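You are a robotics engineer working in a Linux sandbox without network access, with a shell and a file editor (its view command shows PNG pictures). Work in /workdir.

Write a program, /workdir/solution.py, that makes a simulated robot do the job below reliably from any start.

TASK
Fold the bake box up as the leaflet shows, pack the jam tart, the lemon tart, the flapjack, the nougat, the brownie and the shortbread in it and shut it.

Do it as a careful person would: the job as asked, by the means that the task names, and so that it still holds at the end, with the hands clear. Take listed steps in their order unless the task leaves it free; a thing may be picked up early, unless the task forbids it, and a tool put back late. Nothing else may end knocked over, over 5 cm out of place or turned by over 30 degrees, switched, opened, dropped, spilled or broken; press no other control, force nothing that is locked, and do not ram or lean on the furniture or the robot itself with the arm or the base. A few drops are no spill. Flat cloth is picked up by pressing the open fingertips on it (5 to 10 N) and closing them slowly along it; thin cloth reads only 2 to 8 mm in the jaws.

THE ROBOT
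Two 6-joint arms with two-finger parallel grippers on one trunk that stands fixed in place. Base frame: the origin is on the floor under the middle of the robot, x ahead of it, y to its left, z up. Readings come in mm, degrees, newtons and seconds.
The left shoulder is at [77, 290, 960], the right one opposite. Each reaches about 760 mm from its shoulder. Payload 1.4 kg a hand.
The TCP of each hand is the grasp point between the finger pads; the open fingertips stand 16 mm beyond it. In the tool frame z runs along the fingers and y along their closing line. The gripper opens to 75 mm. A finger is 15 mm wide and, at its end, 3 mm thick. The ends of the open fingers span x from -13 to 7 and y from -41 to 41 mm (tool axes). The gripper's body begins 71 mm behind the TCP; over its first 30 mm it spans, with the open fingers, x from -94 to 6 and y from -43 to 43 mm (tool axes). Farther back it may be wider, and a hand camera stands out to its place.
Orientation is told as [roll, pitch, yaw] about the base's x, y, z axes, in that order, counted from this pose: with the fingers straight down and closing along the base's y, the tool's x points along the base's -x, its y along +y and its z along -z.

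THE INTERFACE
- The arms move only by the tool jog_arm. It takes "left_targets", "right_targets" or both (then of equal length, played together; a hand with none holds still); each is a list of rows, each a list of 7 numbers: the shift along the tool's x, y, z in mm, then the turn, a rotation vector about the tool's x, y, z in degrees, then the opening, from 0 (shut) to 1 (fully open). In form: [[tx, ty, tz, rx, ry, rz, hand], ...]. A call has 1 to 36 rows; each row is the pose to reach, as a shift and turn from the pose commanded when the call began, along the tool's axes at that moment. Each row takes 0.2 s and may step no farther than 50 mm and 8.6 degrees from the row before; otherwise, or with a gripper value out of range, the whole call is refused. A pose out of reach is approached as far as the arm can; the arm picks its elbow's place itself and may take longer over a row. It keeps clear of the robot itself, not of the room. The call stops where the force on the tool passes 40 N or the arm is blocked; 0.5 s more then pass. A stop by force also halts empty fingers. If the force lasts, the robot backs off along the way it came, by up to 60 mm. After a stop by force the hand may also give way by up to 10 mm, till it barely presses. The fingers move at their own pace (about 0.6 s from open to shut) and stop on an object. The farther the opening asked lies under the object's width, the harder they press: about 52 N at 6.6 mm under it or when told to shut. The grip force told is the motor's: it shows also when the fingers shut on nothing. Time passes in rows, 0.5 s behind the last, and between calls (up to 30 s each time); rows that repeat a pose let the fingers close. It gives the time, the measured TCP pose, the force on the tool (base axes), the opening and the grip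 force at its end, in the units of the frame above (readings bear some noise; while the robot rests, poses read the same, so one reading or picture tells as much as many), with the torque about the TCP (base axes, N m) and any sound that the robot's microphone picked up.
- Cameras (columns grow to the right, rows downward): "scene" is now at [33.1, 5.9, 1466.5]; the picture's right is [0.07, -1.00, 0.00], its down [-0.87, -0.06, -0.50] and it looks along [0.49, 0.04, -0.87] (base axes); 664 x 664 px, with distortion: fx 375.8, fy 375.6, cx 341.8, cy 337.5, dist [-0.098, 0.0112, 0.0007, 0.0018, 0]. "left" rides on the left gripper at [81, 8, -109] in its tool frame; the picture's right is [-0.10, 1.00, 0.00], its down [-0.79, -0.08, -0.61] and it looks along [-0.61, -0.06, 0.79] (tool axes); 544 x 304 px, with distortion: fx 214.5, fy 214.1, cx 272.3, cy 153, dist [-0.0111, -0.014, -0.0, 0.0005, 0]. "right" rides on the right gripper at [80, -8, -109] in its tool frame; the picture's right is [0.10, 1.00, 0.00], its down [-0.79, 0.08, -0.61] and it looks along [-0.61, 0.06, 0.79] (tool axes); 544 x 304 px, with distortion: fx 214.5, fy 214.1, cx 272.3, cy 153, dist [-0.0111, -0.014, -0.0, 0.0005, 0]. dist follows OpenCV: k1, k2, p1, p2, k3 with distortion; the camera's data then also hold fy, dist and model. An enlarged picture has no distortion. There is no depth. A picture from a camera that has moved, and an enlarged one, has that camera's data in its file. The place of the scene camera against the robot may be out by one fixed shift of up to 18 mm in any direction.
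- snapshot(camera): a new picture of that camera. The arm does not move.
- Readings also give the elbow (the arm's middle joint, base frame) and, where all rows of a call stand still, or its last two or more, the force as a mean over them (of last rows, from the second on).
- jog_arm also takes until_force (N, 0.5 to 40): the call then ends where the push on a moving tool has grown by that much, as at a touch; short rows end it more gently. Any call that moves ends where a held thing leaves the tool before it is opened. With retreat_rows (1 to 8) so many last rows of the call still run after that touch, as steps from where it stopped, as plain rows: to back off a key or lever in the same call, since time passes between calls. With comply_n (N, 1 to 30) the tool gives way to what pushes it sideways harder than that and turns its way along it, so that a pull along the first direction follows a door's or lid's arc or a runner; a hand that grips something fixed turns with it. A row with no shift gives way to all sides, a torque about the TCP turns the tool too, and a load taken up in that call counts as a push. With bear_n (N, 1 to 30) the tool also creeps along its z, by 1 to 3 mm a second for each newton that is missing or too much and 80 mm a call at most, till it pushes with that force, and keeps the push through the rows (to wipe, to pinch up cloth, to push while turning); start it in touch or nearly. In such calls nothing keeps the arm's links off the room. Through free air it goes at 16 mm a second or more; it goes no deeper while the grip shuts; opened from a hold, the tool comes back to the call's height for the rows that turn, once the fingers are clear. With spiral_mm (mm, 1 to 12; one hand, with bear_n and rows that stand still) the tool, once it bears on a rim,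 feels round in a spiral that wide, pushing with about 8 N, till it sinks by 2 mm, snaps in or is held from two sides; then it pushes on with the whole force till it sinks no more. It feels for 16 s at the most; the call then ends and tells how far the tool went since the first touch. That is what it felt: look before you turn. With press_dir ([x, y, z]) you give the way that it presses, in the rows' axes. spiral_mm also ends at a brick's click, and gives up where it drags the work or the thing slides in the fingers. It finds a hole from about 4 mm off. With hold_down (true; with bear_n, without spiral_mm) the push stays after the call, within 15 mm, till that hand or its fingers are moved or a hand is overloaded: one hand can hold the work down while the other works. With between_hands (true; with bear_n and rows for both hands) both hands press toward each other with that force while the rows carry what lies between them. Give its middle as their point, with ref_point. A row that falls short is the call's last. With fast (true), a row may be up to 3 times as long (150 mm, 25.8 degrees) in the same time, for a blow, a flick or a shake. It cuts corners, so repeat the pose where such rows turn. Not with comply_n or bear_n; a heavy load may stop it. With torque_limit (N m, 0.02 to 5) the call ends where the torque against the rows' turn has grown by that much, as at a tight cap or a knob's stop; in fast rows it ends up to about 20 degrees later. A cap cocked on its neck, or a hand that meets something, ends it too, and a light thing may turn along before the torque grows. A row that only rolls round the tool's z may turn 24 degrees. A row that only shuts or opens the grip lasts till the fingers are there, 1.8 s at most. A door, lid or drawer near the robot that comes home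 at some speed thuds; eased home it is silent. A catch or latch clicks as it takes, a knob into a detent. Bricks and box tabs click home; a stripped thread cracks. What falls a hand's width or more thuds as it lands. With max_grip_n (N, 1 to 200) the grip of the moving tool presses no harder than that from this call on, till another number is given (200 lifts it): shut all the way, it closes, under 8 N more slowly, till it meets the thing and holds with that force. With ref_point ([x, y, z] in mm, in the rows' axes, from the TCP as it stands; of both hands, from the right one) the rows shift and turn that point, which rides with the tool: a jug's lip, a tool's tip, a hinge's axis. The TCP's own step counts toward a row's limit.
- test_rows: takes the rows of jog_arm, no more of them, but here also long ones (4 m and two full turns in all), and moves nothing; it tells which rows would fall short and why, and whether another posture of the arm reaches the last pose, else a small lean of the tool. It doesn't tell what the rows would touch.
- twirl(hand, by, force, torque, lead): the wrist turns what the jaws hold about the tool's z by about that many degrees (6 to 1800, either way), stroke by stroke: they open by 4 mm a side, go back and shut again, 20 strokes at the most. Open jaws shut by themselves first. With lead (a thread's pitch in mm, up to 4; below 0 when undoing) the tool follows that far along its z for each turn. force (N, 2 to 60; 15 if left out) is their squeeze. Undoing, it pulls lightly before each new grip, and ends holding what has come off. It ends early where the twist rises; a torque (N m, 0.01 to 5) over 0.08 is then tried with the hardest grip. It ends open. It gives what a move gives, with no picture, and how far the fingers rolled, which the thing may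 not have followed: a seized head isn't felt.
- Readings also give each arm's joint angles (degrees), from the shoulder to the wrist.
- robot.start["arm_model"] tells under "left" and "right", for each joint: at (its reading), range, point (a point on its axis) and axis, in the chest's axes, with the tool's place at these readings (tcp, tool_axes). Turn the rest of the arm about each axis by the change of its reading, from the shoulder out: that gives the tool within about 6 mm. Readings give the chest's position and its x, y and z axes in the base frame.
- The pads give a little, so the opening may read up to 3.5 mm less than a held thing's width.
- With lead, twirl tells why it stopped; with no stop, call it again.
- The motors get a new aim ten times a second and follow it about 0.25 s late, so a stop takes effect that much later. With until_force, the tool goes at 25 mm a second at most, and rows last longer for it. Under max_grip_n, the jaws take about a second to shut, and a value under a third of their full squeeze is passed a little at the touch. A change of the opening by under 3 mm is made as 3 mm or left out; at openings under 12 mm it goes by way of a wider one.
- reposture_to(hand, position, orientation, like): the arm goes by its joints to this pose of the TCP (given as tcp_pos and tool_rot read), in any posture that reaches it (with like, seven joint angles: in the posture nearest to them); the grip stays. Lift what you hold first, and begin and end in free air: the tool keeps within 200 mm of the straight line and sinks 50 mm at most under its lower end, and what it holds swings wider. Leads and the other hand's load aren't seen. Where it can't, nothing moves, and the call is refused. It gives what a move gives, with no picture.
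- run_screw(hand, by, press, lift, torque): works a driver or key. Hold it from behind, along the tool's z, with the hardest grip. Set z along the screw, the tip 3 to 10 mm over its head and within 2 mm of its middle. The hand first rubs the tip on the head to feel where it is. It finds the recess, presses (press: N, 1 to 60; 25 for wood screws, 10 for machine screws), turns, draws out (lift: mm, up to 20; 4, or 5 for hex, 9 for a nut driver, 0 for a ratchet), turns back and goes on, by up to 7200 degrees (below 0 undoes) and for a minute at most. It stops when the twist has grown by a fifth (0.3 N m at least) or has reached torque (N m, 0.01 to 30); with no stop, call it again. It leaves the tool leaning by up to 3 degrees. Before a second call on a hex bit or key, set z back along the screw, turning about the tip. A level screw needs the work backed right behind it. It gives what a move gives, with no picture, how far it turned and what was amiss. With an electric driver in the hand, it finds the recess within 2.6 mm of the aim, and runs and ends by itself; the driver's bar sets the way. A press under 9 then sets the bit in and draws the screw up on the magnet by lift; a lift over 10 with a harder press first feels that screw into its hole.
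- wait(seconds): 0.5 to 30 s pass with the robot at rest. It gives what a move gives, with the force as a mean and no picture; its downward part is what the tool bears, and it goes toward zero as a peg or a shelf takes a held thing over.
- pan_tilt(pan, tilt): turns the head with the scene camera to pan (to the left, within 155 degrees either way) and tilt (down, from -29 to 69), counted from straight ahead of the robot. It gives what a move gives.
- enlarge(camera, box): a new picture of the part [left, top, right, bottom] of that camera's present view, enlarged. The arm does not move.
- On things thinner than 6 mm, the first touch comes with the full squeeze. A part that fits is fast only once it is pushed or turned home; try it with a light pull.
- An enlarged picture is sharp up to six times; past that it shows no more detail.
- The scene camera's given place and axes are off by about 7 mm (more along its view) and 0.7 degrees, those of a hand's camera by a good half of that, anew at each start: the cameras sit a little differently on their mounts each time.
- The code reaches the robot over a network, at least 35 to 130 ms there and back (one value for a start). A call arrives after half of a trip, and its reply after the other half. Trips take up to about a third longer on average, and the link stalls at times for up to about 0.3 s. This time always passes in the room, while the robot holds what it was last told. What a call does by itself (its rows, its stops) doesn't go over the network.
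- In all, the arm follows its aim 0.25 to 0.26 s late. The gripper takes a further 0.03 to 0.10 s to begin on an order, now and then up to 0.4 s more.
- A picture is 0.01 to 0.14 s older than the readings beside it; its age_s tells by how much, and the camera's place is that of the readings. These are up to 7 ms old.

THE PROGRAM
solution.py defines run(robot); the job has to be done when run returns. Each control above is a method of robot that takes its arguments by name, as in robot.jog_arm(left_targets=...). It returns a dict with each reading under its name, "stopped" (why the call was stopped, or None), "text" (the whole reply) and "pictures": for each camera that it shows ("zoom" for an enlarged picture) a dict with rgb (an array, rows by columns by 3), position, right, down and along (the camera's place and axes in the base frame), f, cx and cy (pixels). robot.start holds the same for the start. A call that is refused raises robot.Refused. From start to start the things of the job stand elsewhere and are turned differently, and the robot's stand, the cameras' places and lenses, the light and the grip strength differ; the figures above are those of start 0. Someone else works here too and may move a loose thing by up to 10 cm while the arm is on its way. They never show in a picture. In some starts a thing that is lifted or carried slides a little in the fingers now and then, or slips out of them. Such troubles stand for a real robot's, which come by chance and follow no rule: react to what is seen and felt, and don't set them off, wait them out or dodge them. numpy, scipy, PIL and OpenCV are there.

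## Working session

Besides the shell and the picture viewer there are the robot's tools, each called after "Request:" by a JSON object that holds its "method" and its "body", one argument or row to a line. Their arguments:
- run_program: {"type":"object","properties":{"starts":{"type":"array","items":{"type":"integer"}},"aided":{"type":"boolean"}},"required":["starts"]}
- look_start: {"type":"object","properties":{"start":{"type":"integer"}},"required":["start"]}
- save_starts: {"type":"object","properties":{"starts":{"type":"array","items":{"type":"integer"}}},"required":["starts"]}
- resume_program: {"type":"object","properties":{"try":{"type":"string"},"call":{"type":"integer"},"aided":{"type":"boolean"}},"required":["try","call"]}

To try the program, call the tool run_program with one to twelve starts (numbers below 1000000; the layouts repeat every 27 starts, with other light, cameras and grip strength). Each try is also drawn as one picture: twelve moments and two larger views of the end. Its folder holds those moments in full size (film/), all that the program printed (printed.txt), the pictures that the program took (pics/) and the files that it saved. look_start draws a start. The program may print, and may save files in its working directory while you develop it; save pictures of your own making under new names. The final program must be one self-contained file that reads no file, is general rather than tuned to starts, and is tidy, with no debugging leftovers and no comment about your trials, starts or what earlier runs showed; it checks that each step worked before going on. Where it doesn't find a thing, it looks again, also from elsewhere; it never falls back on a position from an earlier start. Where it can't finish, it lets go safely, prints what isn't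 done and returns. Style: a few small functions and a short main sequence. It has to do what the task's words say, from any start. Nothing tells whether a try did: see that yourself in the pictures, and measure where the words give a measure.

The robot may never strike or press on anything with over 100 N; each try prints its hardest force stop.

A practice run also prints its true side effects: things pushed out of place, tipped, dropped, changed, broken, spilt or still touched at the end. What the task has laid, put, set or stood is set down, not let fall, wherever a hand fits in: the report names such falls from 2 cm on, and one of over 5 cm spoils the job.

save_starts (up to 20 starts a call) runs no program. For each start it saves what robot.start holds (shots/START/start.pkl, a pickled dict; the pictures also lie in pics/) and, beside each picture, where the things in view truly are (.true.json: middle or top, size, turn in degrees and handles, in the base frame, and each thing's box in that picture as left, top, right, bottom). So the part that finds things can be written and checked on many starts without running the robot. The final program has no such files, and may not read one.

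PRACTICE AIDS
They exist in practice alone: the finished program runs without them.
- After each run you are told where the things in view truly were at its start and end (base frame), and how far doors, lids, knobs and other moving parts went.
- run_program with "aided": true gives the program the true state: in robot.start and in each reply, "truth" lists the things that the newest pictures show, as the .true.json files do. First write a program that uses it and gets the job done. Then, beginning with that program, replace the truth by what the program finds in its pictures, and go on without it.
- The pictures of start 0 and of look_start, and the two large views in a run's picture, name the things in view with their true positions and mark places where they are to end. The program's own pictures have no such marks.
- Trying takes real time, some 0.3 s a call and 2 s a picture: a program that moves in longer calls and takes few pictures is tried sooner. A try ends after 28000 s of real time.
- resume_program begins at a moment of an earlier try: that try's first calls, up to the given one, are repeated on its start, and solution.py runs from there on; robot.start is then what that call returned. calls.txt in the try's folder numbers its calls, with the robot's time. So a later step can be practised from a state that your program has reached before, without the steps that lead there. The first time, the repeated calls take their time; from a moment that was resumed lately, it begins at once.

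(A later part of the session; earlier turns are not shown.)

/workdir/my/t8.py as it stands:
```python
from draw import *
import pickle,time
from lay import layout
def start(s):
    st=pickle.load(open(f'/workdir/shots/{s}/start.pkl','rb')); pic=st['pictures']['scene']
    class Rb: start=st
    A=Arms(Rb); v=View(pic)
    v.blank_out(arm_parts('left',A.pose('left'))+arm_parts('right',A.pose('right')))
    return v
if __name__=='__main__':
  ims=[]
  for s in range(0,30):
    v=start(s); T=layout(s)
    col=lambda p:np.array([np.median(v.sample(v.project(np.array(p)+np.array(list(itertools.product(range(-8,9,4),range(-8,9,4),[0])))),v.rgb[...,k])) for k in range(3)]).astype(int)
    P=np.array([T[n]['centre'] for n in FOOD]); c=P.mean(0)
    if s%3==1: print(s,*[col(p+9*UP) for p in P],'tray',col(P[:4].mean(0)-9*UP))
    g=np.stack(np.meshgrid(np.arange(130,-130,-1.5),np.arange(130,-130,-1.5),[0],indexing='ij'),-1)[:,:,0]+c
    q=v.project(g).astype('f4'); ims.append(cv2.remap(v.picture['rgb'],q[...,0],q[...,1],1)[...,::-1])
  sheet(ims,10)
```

```bash
cd /workdir && cat solution.py | head -30 && cat my/dry.py && wc -l src/*.py
```

```text
import sys; sys.path.insert(0,'/workdir')
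import dev,core,os
from core import *
START=int(os.getcwd().split('start')[-1]) if 'start' in os.getcwd() else None
M={'a':(1.5,[1,None]),'b':(1,[1,None]),'c':(200,[2.2,-.9,-4]),'d':(2.5,[1,-4]),'e':(2.5,[2.2,-.9,-4]),'f':(5,[2,-4])}
def trial(job,name,m):
    arms=job.arms; hand='right'; lean=15
    above = pick_pose(name, job.food[name], *best_pick(job, hand, name, lean)[1]).shifted(50 * UP, 75)
    arms.travel(hand, above,80)
    sight = job.look_at_food(hand, name)
    style = best_pick(job, hand, name, lean, above.R)[1]
    pose = pick_pose(name, job.food[name], *style)
    lag = arms.follow(hand, [pose.shifted(35 * UP), pose.shifted(22 * UP)], 3)
    arms.follow(hand, [pose.shifted(-11 * UP)], 3, lag)
    higher = np.clip(arms.pose(hand).p[2] - pose.p[2] + 5, -6, 14)
    pose = pose.shifted(higher * sight / max(sight[2], 0.35) - 1.5 * UP); size=pose.gap-PLAY
    arms.follow(hand,[pose,pose],3,lag); rows=[]
    def go(*rows,**k):
        t=arms.reply['time_s']
        arms.reply=job.robot.jog_arm(right_targets=[[0,0,z,0,0,0,g/75] for z,g in rows],**k)
        return s()+'/%.1f'%(arms.reply['time_s']-t)+'!'*bool(arms.reply['stopped'])
    s=lambda: '%.1f/%.1f'%(size-arms.gap(hand),arms.reply[hand+'_finger_force'])
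    def w(): arms.wait(.5); return s()
    for i in range(22):
        d=(i*.37)%1
        go((0,size+12),max_grip_n=200)
        r=[go((0,size+(6+3*d if m=='i' else .5+1.5*d)))]
        r+=[go((-1,0),(0,size-3),max_grip_n=1) if m=='j' else go((0,0),max_grip_n=1)]
        r+=[go((0,arms.gap(hand)),max_grip_n=200) if m=='g' else go((0,arms.gap(hand))) if m=='k' else go((-8,0),(0,0)) if m=='h' else w(), w()]
        rows.append(' '.join(r))
import os; os.environ['OMP_NUM_THREADS']=os.environ['OPENBLAS_NUM_THREADS']='1'
from t8 import *
import core,sys
from multiprocessing import Pool
cv2.setNumThreads(1)
import dev
def table(s):
    f='/workdir/my/tab%d.pkl'%s
    if not os.path.exists(f):
        v=start(s); v.blank_out(BOARD); T=layout(s); b=Box((*T['bake box']['centre'][:2],T['bake box']['yaw'])); M=TableMap(v,b); g=M.grid
        P=np.array([T[n]['centre'] for n in FOOD]); c=P.mean(0); ax=np.linalg.svd((P-c)[:,:2])[2]; q=(g-c)[...,:2]@ax.T
        col=v.colours(g); wood=(col[...,0]>150)&(col[...,0]>col[...,2]*1.2)&np.isfinite(v.sample(v.project(g)))
        rows=np.nonzero(opened(wood,9)[:,60:300].sum(1)>25)[0]; front=g[rows.min(),0,0]
        far=max(b.footprint()[:,0].max()+35,640)
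        M.top=depth_in((g[...,0]>front)&(g[...,1]>-480)&(g[...,1]<720)); M.things=depth_in((np.abs(q)<[120,85]).all(-1)|((g[...,0]>far)&(g[...,1]>-50)&(g[...,1]<400)))
        M.front=front; pickle.dump(M,open(f,'wb'))
    return pickle.load(open(f,'rb'))
def one(s):
    log=[]; core.note=lambda t,h=None: log.append(t); core.keep=core.zoom=lambda *a:0
    T=layout(s)
    class Rb:
        class Refused(Exception): pass
    class FA(Arms):
        def __init__(a):
            a.P=dict(PARKED); a.zero={h:np.zeros(6) for h in HANDS}; a.usual_zero=dict(a.zero); a.unsure=set(); a.laden=False; a.told={h:(0,0,75) for h in HANDS}; a.t=0; a.trail=dict(a.zero)
            a.reply={h+k:2 for h in HANDS for k in('_force','_finger_force')}; a.low=99; a.room=999; a.fake=None
        def read(a,h): return a.P[h].p,a.P[h].R
        def pose(a,h): return a.P[h].shifted(0*UP)
        def gap(a,h): return a.fake or a.P[h].gap
        def wait(a,t): a.t+=t
        def move(a,h,way,step=30,**k):
            a.t+=.6+.2*len(in_steps([(x.p,x.R,x.gap) for x in [a.P[h]]+way],step))
            w=min(way,key=lambda x:reach(h,[x]))
            if reach(h,[w])<a.low:
                q,m=inverse(h,w.p,w.R); a.why=('board' if m>reach(h,[w])+1e-6 else 'j%d=%.0f'%((k:=np.minimum(q-LIMITS[0],LIMITS[1]-q).argmin()),q[k]))+'z%.0f'%(w.p[2]-TABLE)+h[0]+'g%.0f'%w.gap
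            a.low=min(a.low,reach(h,way)); idle=arm_balls(other(h),[a.P[other(h)]]); a.room=min(a.room,clearance(arm_balls(h,way[::3]),idle))
            a.clicks+=2*(way[-1].gap==40 and way[-1].force[2]<-15)
            if k.get('max_grip_n')==200 and a.fake and a.fake>12 and way[-1].gap%1==.5: a.fake=way[-1].gap-3.5
            a.P[h]=way[-1]; a.told[h]=(0,0,way[-1].gap)
    job=Job.__new__(Job); job.robot=Rb; job.arms=A=FA(); job.held=None; job.table=table(s); job.box=Box((*T['bake box']['centre'][:2],T['bake box']['yaw']))
    job.food={n:np.array([*T[n]['centre'][:2],TRAY,T[n]['yaw']]) for n in FOOD}; inb=set()
    cnt={}; A.clicks=0
    def survey():
        job.clear(*HANDS)
        if job.creases_at_work==('wall top','inner wall'): job.box=job.box.but({'inner wall':20}); return
        for n in job.creases_at_work[:1]:
            if n=='front wall' and job.box.angles[n]>80: return
            pass
            cnt[n]=cnt.get(n,0)+1
            if cnt[n]==2 or n in EARS or n=='front wall' and cnt[n]==1: job.box=job.box.but({n:{'wall top':50,'front wall':50,'lid flap':58,'back wall':90}.get(n,87)})
    job.survey=survey; job.look_at_food=job.check_box=lambda *a:UP; job.packed={}
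    def ff(n=None):
        job.clear(*HANDS)
        for m in inb: job.food[m]=np.r_[job.box.at(*FOOD[m].slot),0]
        return job.food if n else {}
    job.find_food=ff
    row=[]; t0=time.time(); slides=0
    for step,*d in steps(job):
        if step is get_ready: continue
        log.clear(); A.low=99; A.room=999; A.fake={lock_front:9,pack:30,raise_front:2.5,square_side:2.5,raise_back:2.5}.get(step)
        sl=Job.slide
        def slide(*a):
            f,A.fake=A.fake,2.5; sl(job,*a); A.fake=f
        job.slide=slide
        tag=''.join(w[0] for w in d[0].split()).upper() if d else step.__name__
        try: step(job,*d); err=''
        except Trouble as e: err=' !!'+str(e)
        if step is pack: inb.add(d[0])
        n=sum('->' in l for l in log); slides+=n; pl=[l for l in log if l.startswith('plan') and '->' not in l]; sc=float(pl[-1].split()[1]) if pl else -99
        if VERB: print(tag,[l for l in log if l.startswith('p')],job.box.place,'low %.0f room %.0f'%(A.low,A.room),err)
        if sc<8 or A.low<-5 or A.room<10 or err: row.append('%s%s(%.0f%s%s)%s'%(tag,'>'*n,sc,' l%.0f %s'%(A.low,A.why) if A.low<-5 else '',' r%.0f'%A.room if A.room<10 else '',err))
        if err: row.append(str(job.box.place)); break
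    return '%d f%d %ds cpu%d sl%d %s'%(s,job.table.front,A.t,time.time()-t0,slides,' '.join(row))
S=[int(a) for a in sys.argv[1:]] or range(27); VERB=len(S)==1
if __name__=='__main__':
    for r in (map(one,S) if VERB else Pool(2).imap(one,S)): print(r,flush=True)
  288 src/a_arm.py
   97 src/b_box.py
  287 src/c_see.py
   73 src/c_seefood.py
  134 src/c_view.py
  172 src/d_plan.py
  281 src/e_fold.py
  135 src/f_pack.py
   98 src/g_shut.py
  204 src/h_job.py
 1769 total
```

```bash
cd /workdir && cat src/a_arm.py src/b_box.py
```

```text
import contextlib
import copy
import itertools
import math
import re
from typing import NamedTuple

import cv2
import numpy as np
from scipy.ndimage import gaussian_filter, map_coordinates
from scipy.optimize import least_squares
from scipy.spatial import ConvexHull
from scipy.spatial.distance import cdist
from scipy.spatial.transform import Rotation

# Lengths are in mm, angles in degrees, forces in newtons.
HANDS = ('left', 'right')
SHOULDER = {'left': np.array([60, 300, 960.0]), 'right': np.array([60, -300, 960.0])}
LIMITS = np.array([[-140, -88, 24, -88, -88, -118], [140, 118, 175, 88, 88, 118]])
STIFFNESS = np.array([80, 80, 80, 10, 10, 10]) * 1000.0
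LEVERS = np.array([400, 400, 350, 220, 170, 60])
FRICTION = np.array([0.17, 0.45, 0.4, 0.3, 0.27, 0.25])
DOWN = np.diag([-1.0, 1.0, -1.0])
X, Y, UP = np.eye(3)
TIP = np.array([-2, 0, 15.5])
TABLE, CARD = 740.0, 2.8


class Trouble(Exception):
    """A step cannot go on."""


def other(hand):
    return HANDS[hand == 'left']


def unit(v):
    return v / np.linalg.norm(v, axis=-1, keepdims=True)


def turn(axis, angle):
    """The rotation matrices about an axis, for one angle or an array of them."""
    x, y, z = axis
    K = np.array([[0, -z, y], [z, 0, -x], [-y, x, 0]]) / np.sqrt(x * x + y * y + z * z)
    a = np.radians(angle)[..., None, None]
    return np.eye(3) + np.sin(a) * K + (1 - np.cos(a)) * (K @ K)


def spun(vector):
    return Rotation.from_rotvec(vector, degrees=True).as_matrix()


def spin_of(R):
    return Rotation.from_matrix(R).as_rotvec(degrees=True)


def polar(a, b, angle):
    return a * np.cos(np.radians(angle)) + b * np.sin(np.radians(angle))


def aim(azimuth, tilt, roll):
    """The fingers point down, lean by tilt toward azimuth, and are rolled about themselves."""
    return turn(UP, azimuth) @ turn(-Y, tilt) @ turn(UP, roll) @ DOWN


def chain(hand, q):
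    """The joints' places and axes, the TCP and the tool's axes at these joint angles."""
    p, R, points, axes = SHOULDER[hand], np.eye(3), [], []
    for axis, angle, link in zip((UP, Y, Y, Y, UP, X), q - [0, 0, 90, 0, 0, 0],
                                 ((20, 0, 0), (0, 0, 264), (245, 0, 60), (74, 0, 0), (0, 0, 0), (166.3, 0, -44))):
        points.append(p)
        axes.append(R @ axis)
        R = R @ turn(axis, angle)
        p = p + R @ link
    return np.array(points), np.array(axes), p, R @ turn(Y, 90)


def forward(hand, q):
    return chain(hand, q)[2:]


def inverse(hand, p, R):
    """The joint angles of tool poses, and how many degrees each pose keeps from the nearest limit."""
    w = p - 166.3 * R[..., 2] - 44 * R[..., 0] - SHOULDER[hand]
    azimuth = np.degrees(np.arctan2(w[..., 1], w[..., 0]))
    R = turn(UP, -azimuth) @ R
    yaw = np.degrees(np.arcsin(np.clip(R[..., 1, 2], -1, 1)))
    pitch = np.arctan2(-R[..., 0, 2], -R[..., 2, 2]) + np.pi / 2
    r, h = np.hypot(w[..., 0], w[..., 1]) - 20 - 74 * np.cos(pitch), w[..., 2] + 74 * np.sin(pitch)
    d, a, b = np.minimum(np.hypot(r, h), 514.1), 264.0, 252.2
    shoulder = 90 - np.degrees(np.arctan2(h, r) + np.arccos(np.clip((a * a + d * d - b * b) / (2 * a * d), -1, 1)))
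    elbow = 193.76 - np.degrees(np.arccos(np.clip((a * a + b * b - d * d) / (2 * a * b), -1, 1)))
    pitch = np.degrees(pitch)
    M = np.swapaxes(turn(Y, pitch) @ turn(UP, yaw) @ turn(Y, 90), -1, -2) @ R
    roll = np.degrees(np.arctan2(M[..., 1, 0], M[..., 0, 0]))
    q = np.stack([azimuth, shoulder, elbow, pitch - shoulder - elbow + 90, yaw, roll], -1)
    return q, np.minimum(np.minimum(q - LIMITS[0], LIMITS[1] - q).min(-1), a + b - np.hypot(r, h))


class Pose:
    """A hand's true pose and opening, with the force that it is to exert at a point."""

    def __init__(self, point, R, gap, force=(0, 0, 0), tool_point=TIP):
        self.point, self.R, self.gap, self.force = np.array(point, float), R, gap, np.array(force, float)
        self.p, self.extra = self.point - R @ tool_point, np.zeros(6)

    def shifted(self, by, gap=None):
        return Pose(self.p + self.R @ TIP + by, self.R, self.gap if gap is None else gap)

    def finger(self, sign):
        return self.p + self.R @ (TIP + sign * self.gap / 2 * Y)

    def hull(self):
        """Points all over the hand and its camera."""
        return (HAND + self.gap / 2 * np.outer(FINGER_SIDE, Y)) @ self.R.T + self.p


def hand_shape():
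    """Points on the shut hand in the tool's axes, and the way each goes as it opens."""
    points = []
    for z, x0, thick in ((15.5, -8, 3.5), (5, -15, 5), (-5, -22, 7), (-17, -31, 10), (-30, -42, 14), (-42, -52, 19), (-55, -68, 25)):
        points += [(x, s * y, z, s) for x in np.linspace(x0, 5, 2 - x0 // 20) for s in (-1, 1) for y in (0, thick)]
    points += [(x, y, z, 0) for x in np.linspace(-94, 6, 5) for y in np.linspace(-55, 55, 5) for z in (-72, -100)]
    points += [(-44 + 32 * np.cos(a), 32 * np.sin(a), z, 0) for a in np.arange(6) * np.pi / 3 for z in (-130, -160, -190)]
    points += [(88 + x, y, -118 + z, 0) for x in (-17, 17) for y in (-22, 22) for z in (-17, 17)]
    points += [(x, 0, -149 + 0.3 * x, 0) for x in (10, 40)]
    return np.array(points)[:, :3], np.array(points)[:, 3]


HAND, FINGER_SIDE = hand_shape()
CORNERS = np.array([*itertools.product((-94, 6), (-55, 55), (-72, -100)), *itertools.product([105], (-22, 22), (-101, -135)), TIP])


def arm_balls(hand, poses):
    """Balls (x, y, z, radius) that cover the arm and its hand in these poses."""
    balls = []
    for pose in poses:
        joints = chain(hand, inverse(hand, pose.p, pose.R)[0])[0]
        line = np.vstack([np.linspace(joints[1], joints[2], 5), np.linspace(joints[2], joints[3], 6), joints[4]])
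        balls += [np.c_[line, np.full(len(line), 50)], np.c_[pose.hull(), np.full(len(HAND), 3)]]
    return np.vstack(balls)


def arm_parts(hand, pose):
    """Groups of points whose outlines cover the arm in a picture."""
    hull, (joints, axes) = pose.hull(), chain(hand, inverse(hand, pose.p, pose.R)[0])[:2]
    ball = 62 * np.vstack([np.eye(3), -np.eye(3), unit(np.array(list(itertools.product((-1, 1), repeat=3))))])
    kink = 0.73 * joints[2] + 0.27 * joints[3] + 0.18 * np.cross(joints[3] - joints[2], axes[2])
    links = [np.vstack([end + ball for end in ends]) for ends in (joints[1:3], [kink, *joints[2:4]], joints[3:5])]
    return [hull[FINGER_SIDE == 1], hull[FINGER_SIDE == -1], hull[(FINGER_SIDE == 0) & (HAND[:, 0] < 8)], hull[HAND[:, 0] > 8]] + links


def clearance(a, b):
    return (cdist(a[:, :3], b[:, :3]) - a[:, 3:] - b[:, 3]).min()


def leeway(hand, p, R):
    """How far tool poses keep from the joints' limits and from the board that the arms stand on."""
    x, z = (R[..., k, :] @ CORNERS.T + p[..., k, None] for k in (0, 2))
    return np.minimum(inverse(hand, p, R)[1], 0.8 * np.maximum(x - 182, z - 888).min(-1))


def reach(hand, poses):
    return leeway(hand, np.array([x.p for x in poses]), np.array([x.R for x in poses])).min()


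def in_steps(stations, step):
    """The rows (place, axes, opening) that lead from the first station through the others, slowly near the table."""
    rows = []
    for (p0, R0, g0), (p1, R1, g1) in zip(stations, stations[1:]):
        spin, most = spin_of(R0.T @ R1), min(step, 14 if min(p0[2], p1[2]) < TABLE + 70 else 45)
        n = int(max(np.linalg.norm(p1 - p0) / most, np.linalg.norm(spin) / min(8, step))) + 1
        rows += [(p0 + t * (p1 - p0), R0 @ spun(t * spin), g0 + t * (g1 - g0)) for t in np.arange(1, n + 1) / n]
    return rows


class Arms:
    """Moves the hands by true poses: it allows for the joints' zero errors and for their give under load."""

    def __init__(self, robot):
        self.robot, self.reply = robot, robot.start
        self.zero = {h: np.zeros(6) for h in HANDS}
        self.laden, self.clicks = False, 0
        self.lose_track()

    def lose_track(self):
        """At the start and after a stop, only the readings tell what the arms were last told."""
        self.told = {h: (*self.read(h), self.gap(h)) for h in HANDS}
        self.trail = {h: self.joints(h) - self.zero[h] for h in HANDS}
        self.unsure = set(HANDS)

    def read(self, hand):
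        R = Rotation.from_euler('xyz', self.reply[hand + '_tool_rot'], degrees=True).as_matrix() @ DOWN
        return np.array(self.reply[hand + '_tcp_pos'], float), R

    def gap(self, hand):
        return self.reply[hand + '_finger_gap']

    def joints(self, hand):
        return inverse(hand, *self.read(hand))[0] + self.zero[hand]

    def pose(self, hand):
        p, R = forward(hand, self.joints(hand))
        return Pose(p + R @ TIP, R, self.gap(hand))

    def command(self, hand, pose):
        q = inverse(hand, pose.p, pose.R)[0]
        points, axes = chain(hand, q)[:2]
        give = np.degrees(np.cross(axes, pose.point - points) @ pose.force / STIFFNESS)
        q = q - self.zero[hand]
        self.trail[hand] = np.clip(self.trail[hand], q - FRICTION, q + FRICTION)
        return (*forward(hand, np.clip(2 * q - self.trail[hand] + give + pose.extra, *0.985 * LIMITS)), pose.gap)

    def move(self, hand, way, step=30.0, **options):
        """Goes through these poses, by at most step mm in a row. A slip of card or a row that falls short does not end it."""
        rows = in_steps([self.told[hand]] + [self.command(hand, pose) for pose in way], step)
        while rows:
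            due, rows = len(rows), in_steps([self.told[hand]] + rows, step)
            count, (p0, R0, _) = math.ceil(len(rows) / math.ceil(len(rows) / 36)), self.told[hand]
            targets = [[*map(float, R0.T @ (p - p0)), *map(float, spin_of(R0.T @ R)), float(np.clip(g / 75, 0, 1))] for p, R, g in rows[:count]]
            self.reply = self.robot.jog_arm(**{hand + '_targets': targets}, **options)
            self.told[hand], stop, short = rows[count - 1], self.reply['stopped'], self.reply['text'].partition('out of reach')[2]
            self.clicks += self.reply['text'].count('click')
            if stop or short:
                self.lose_track()
                note('STOP ' + (stop or short[30:].split(chr(10))[0])[:90], hand)
                lost = self.laden and (self.gap(hand) < 12 or self.reply[hand + '_finger_force'] < 0.3)
                if stop and (lost or 'left the tool' not in stop):
                    self.laden &= not lost
                    raise Trouble(f'the {hand} arm was stopped: {stop}')
                count = int(re.search(r'row (\d+)', f'{stop or short} row {count}')[1])
                self.anchor(hand)
            rows = rows[max(count, len(rows) - due + 1):]

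    def follow(self, hand, way, most=8.0, extra=np.zeros(6), tries=1, **options):
        """Goes pose by pose, and makes up for what the soft joints lag with up to so much more force."""
        for pose in way:
            for _ in range(tries):
                pose.extra = extra
                self.move(hand, [pose], 14, **options)
                extra = extra + 0.8 * (inverse(hand, pose.p, pose.R)[0] - self.joints(hand))
                extra = extra / max(1, np.abs(np.radians(extra) * STIFFNESS / LEVERS).max() / most)
                if np.linalg.norm(self.pose(hand).p - pose.p) < 7:
                    break
        return extra

    def way_to(self, hand, goal, height):
        """The poses that lead up, across by the joints, and down to the goal."""
        def raised(pose, most=np.inf):
            high = pose.shifted(np.clip(TABLE + height - pose.point[2], 0, most) * UP)
            home = unit((SHOULDER[hand] - high.p) * [1, 1, 0])
            for _ in range(15):
                if inverse(hand, high.p, high.R)[0][2] < LIMITS[0, 2] + 3:
                    high = high.shifted(8 * home)
            return high
        here = self.pose(hand).shifted(0 * UP, self.told[hand][2])
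        start, end = (inverse(hand, pose.p, pose.R)[0] for pose in (raised(here), raised(goal)))
        across = [forward(hand, q) for q in np.linspace(start, end, int(np.abs(start - end).max() / 7) + 2)]
        return [raised(here, 60), raised(here)] + [raised(Pose(p + R @ TIP, R, goal.gap)) for p, R in across[1:]] + [raised(goal, 60), goal]

    def travel(self, hand, goal, height=130):
        """Goes to the goal over the top of things, and slowly where it is low."""
        way, idle = self.way_to(hand, goal, height), arm_balls(other(hand), [self.pose(other(hand))])
        room = [clearance(arm_balls(hand, [pose]), idle) for pose in way]
        if min(room) < min(12, room[0] - 3):
            raise Trouble(f'the other arm is in the way of the {hand} one')
        self.move(hand, way, 45)

    def park(self, *hands):
        for hand in hands:
            if np.linalg.norm(self.pose(hand).p - PARKED[hand].p) > 30:
                self.travel(hand, PARKED[hand])
            if hand in self.unsure:
                self.anchor(hand)

    def anchor(self, hand):
        """Rows count from the pose last commanded, which only an absolute move makes known."""
        p, R = self.told[hand][:2]
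        self.reply = self.robot.reposture_to(hand=hand, position=p.tolist(), like=list(self.reply[hand + '_joint angles']),
                                             orientation=Rotation.from_matrix(R @ DOWN).as_euler('xyz', degrees=True).tolist())
        self.unsure.discard(hand)

    def wait(self, seconds):
        self.reply = self.robot.wait(seconds=seconds)


# From here the hands' cameras overlook the box, and the arms hide nothing from the head.
PARKED = {'left': Pose([254, 495, 995], aim(-25, 31, 8), 75), 'right': Pose([310, -350, 1075], aim(25, 34, 5), 75)}

def mirrored(points):
    return points + [(-u, v) for u, v in points[::-1]]


def die_line():
    """The panels of the flat blank (u to its right, v toward its lid): parent, point on the crease, way out, outline."""
    panels = {
        'base': (None, (0, 0), (0, 0), mirrored([(91.5, -76.5), (91.5, 76.5)])),
        'front wall': ('base', (0, -76.5), (0, -1), mirrored([(91.5, -123.7), (91.5, -76.5)])),
        'wall top': ('front wall', (0, -123.7), (0, -1), mirrored([(87.5, -130.4), (87.5, -123.7)])),
        'inner wall': ('wall top', (0, -130.4), (0, -1),
                       mirrored([(32, -174.3), (35, -177.5), (64, -177.5), (67, -174.3), (85, -174.3), (87.5, -130.4)])),
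        'back wall': ('base', (0, 76.5), (0, 1), mirrored([(91.5, 76.5), (91.5, 123.7)])),
        'lid': ('back wall', (0, 123.7), (0, 1), mirrored([(88, 123.7), (88, 267)])),
        'lid flap': ('lid', (0, 267), (0, 1), mirrored([(81, 267), (72, 305)]))}
    for side, s in (('left', -1), ('right', 1)):
        for name, parent, at, out, outline in (
                ('side', 'base', (91.5, 0), (1, 0), [(91.5, -73.3), (138.7, -73.3), (138.7, 73.3), (91.5, 73.3)]),
                ('front ear', side + ' side', (115.7, -73.3), (0, -1),
                 [(94.5, -132), (126, -132), (137, -111), (137, -73.3), (94.5, -73.3)]),
                ('back ear', side + ' side', (115.7, 73.3), (0, 1),
                 [(94.5, 73.3), (137, 73.3), (137, 107), (127, 126.5), (94.5, 126.5)]),
                ('lid wing', 'lid', (88, 207), (1, 0),
                 [(88, 128), (95, 130), (103, 135), (115, 151), (126, 172), (126, 245), (88, 260)])):
            panels[side + ' ' + name] = (parent, (s * at[0], at[1]), (s * out[0], out[1]), [(s * u, v) for u, v in outline[::s]])
    return {name: (parent, np.array([*at, 0.0]), np.array([*out, 0.0]), np.array(outline, float))
            for name, (parent, at, out, outline) in panels.items()}


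PANELS = die_line()
SIDES, EARS, WINGS = ([name for name in PANELS if name.endswith(kind)] for kind in ('side', 'ear', 'wing'))


class Box:
    """The blank's place (x, y, yaw) on the table and the angle of each crease."""

    def __init__(self, place, angles=None):
        self.place = np.array(place, float)
        self.angles = {name: 0.0 for name in PANELS} | (angles or {})
        self.frames = {'base': (turn(UP, self.place[2]), np.array([*self.place[:2], TABLE + CARD / 2]))}

    def but(self, angles=None, place=None):
        return Box(self.place if place is None else place, self.angles | (angles or {}))

    def frame(self, name):
        if name not in self.frames:
            parent, at, out, _ = PANELS[name]
            (R, t), fold = self.frame(parent), turn((out[1], -out[0], 0), self.angles[name])
            self.frames[name] = R @ fold, t + R @ (at - fold @ at)
        return self.frames[name]

    def at(self, u, v, height=0.0):
        """The point so high over the table at these coordinates of the base."""
        R, t = self.frame('base')
        return t + R @ [u, v, height - CARD / 2]

    def crease(self, name):
        """A crease's middle, the way its flap points when unfolded, and the way it folds."""
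        parent, at, out, _ = PANELS[name]
        R, t = self.frame(parent)
        return t + R @ at, R @ out, R[:, 2]

    def bend(self, name):
        """A flap's angle; the two creases of the wall top count as one."""
        return self.angles[name] + (self.angles['inner wall'] if name == 'wall top' else 0)

    def loose(self):
        """The creases that do not keep their angle exactly: the folded ones, and the ears on a folded side."""
        folded = {name for name in PANELS if abs(self.bend(name)) > 4}
        return [name for name in PANELS if name in folded or PANELS[name][0] in folded & {*SIDES, 'wall top'}]

    def balls(self, without=()):
        """Small balls along all edges that stand up from the table."""
        points = [[0, 0, 0]]
        for name in PANELS.keys() - set(without):
            R, t = self.frame(name)
            points += [p for p in rim(name, 10) @ R.T + t if p[2] > TABLE + 10]
        return np.c_[points, np.full(len(points), 1.5)]

    def height(self):
        return self.footprint()[:, 2].max() - TABLE

    def footprint(self, names=PANELS):
        """Points along the panels' edges."""
        return np.vstack([rim(name, 40) @ self.frame(name)[0].T + self.frame(name)[1] for name in names])


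def rim(name, step):
    corners = np.c_[PANELS[name][3], np.zeros(len(PANELS[name][3]))]
    return np.vstack([np.linspace(a, b, 1 + int(np.linalg.norm(a - b) / step), endpoint=False)
                      for a, b in zip(corners, np.roll(corners, 1, 0))])


def family(name):
    """A panel and all that hangs on it."""
    return [name] + [n for child in PANELS if PANELS[child][0] == name for n in family(child)]
```

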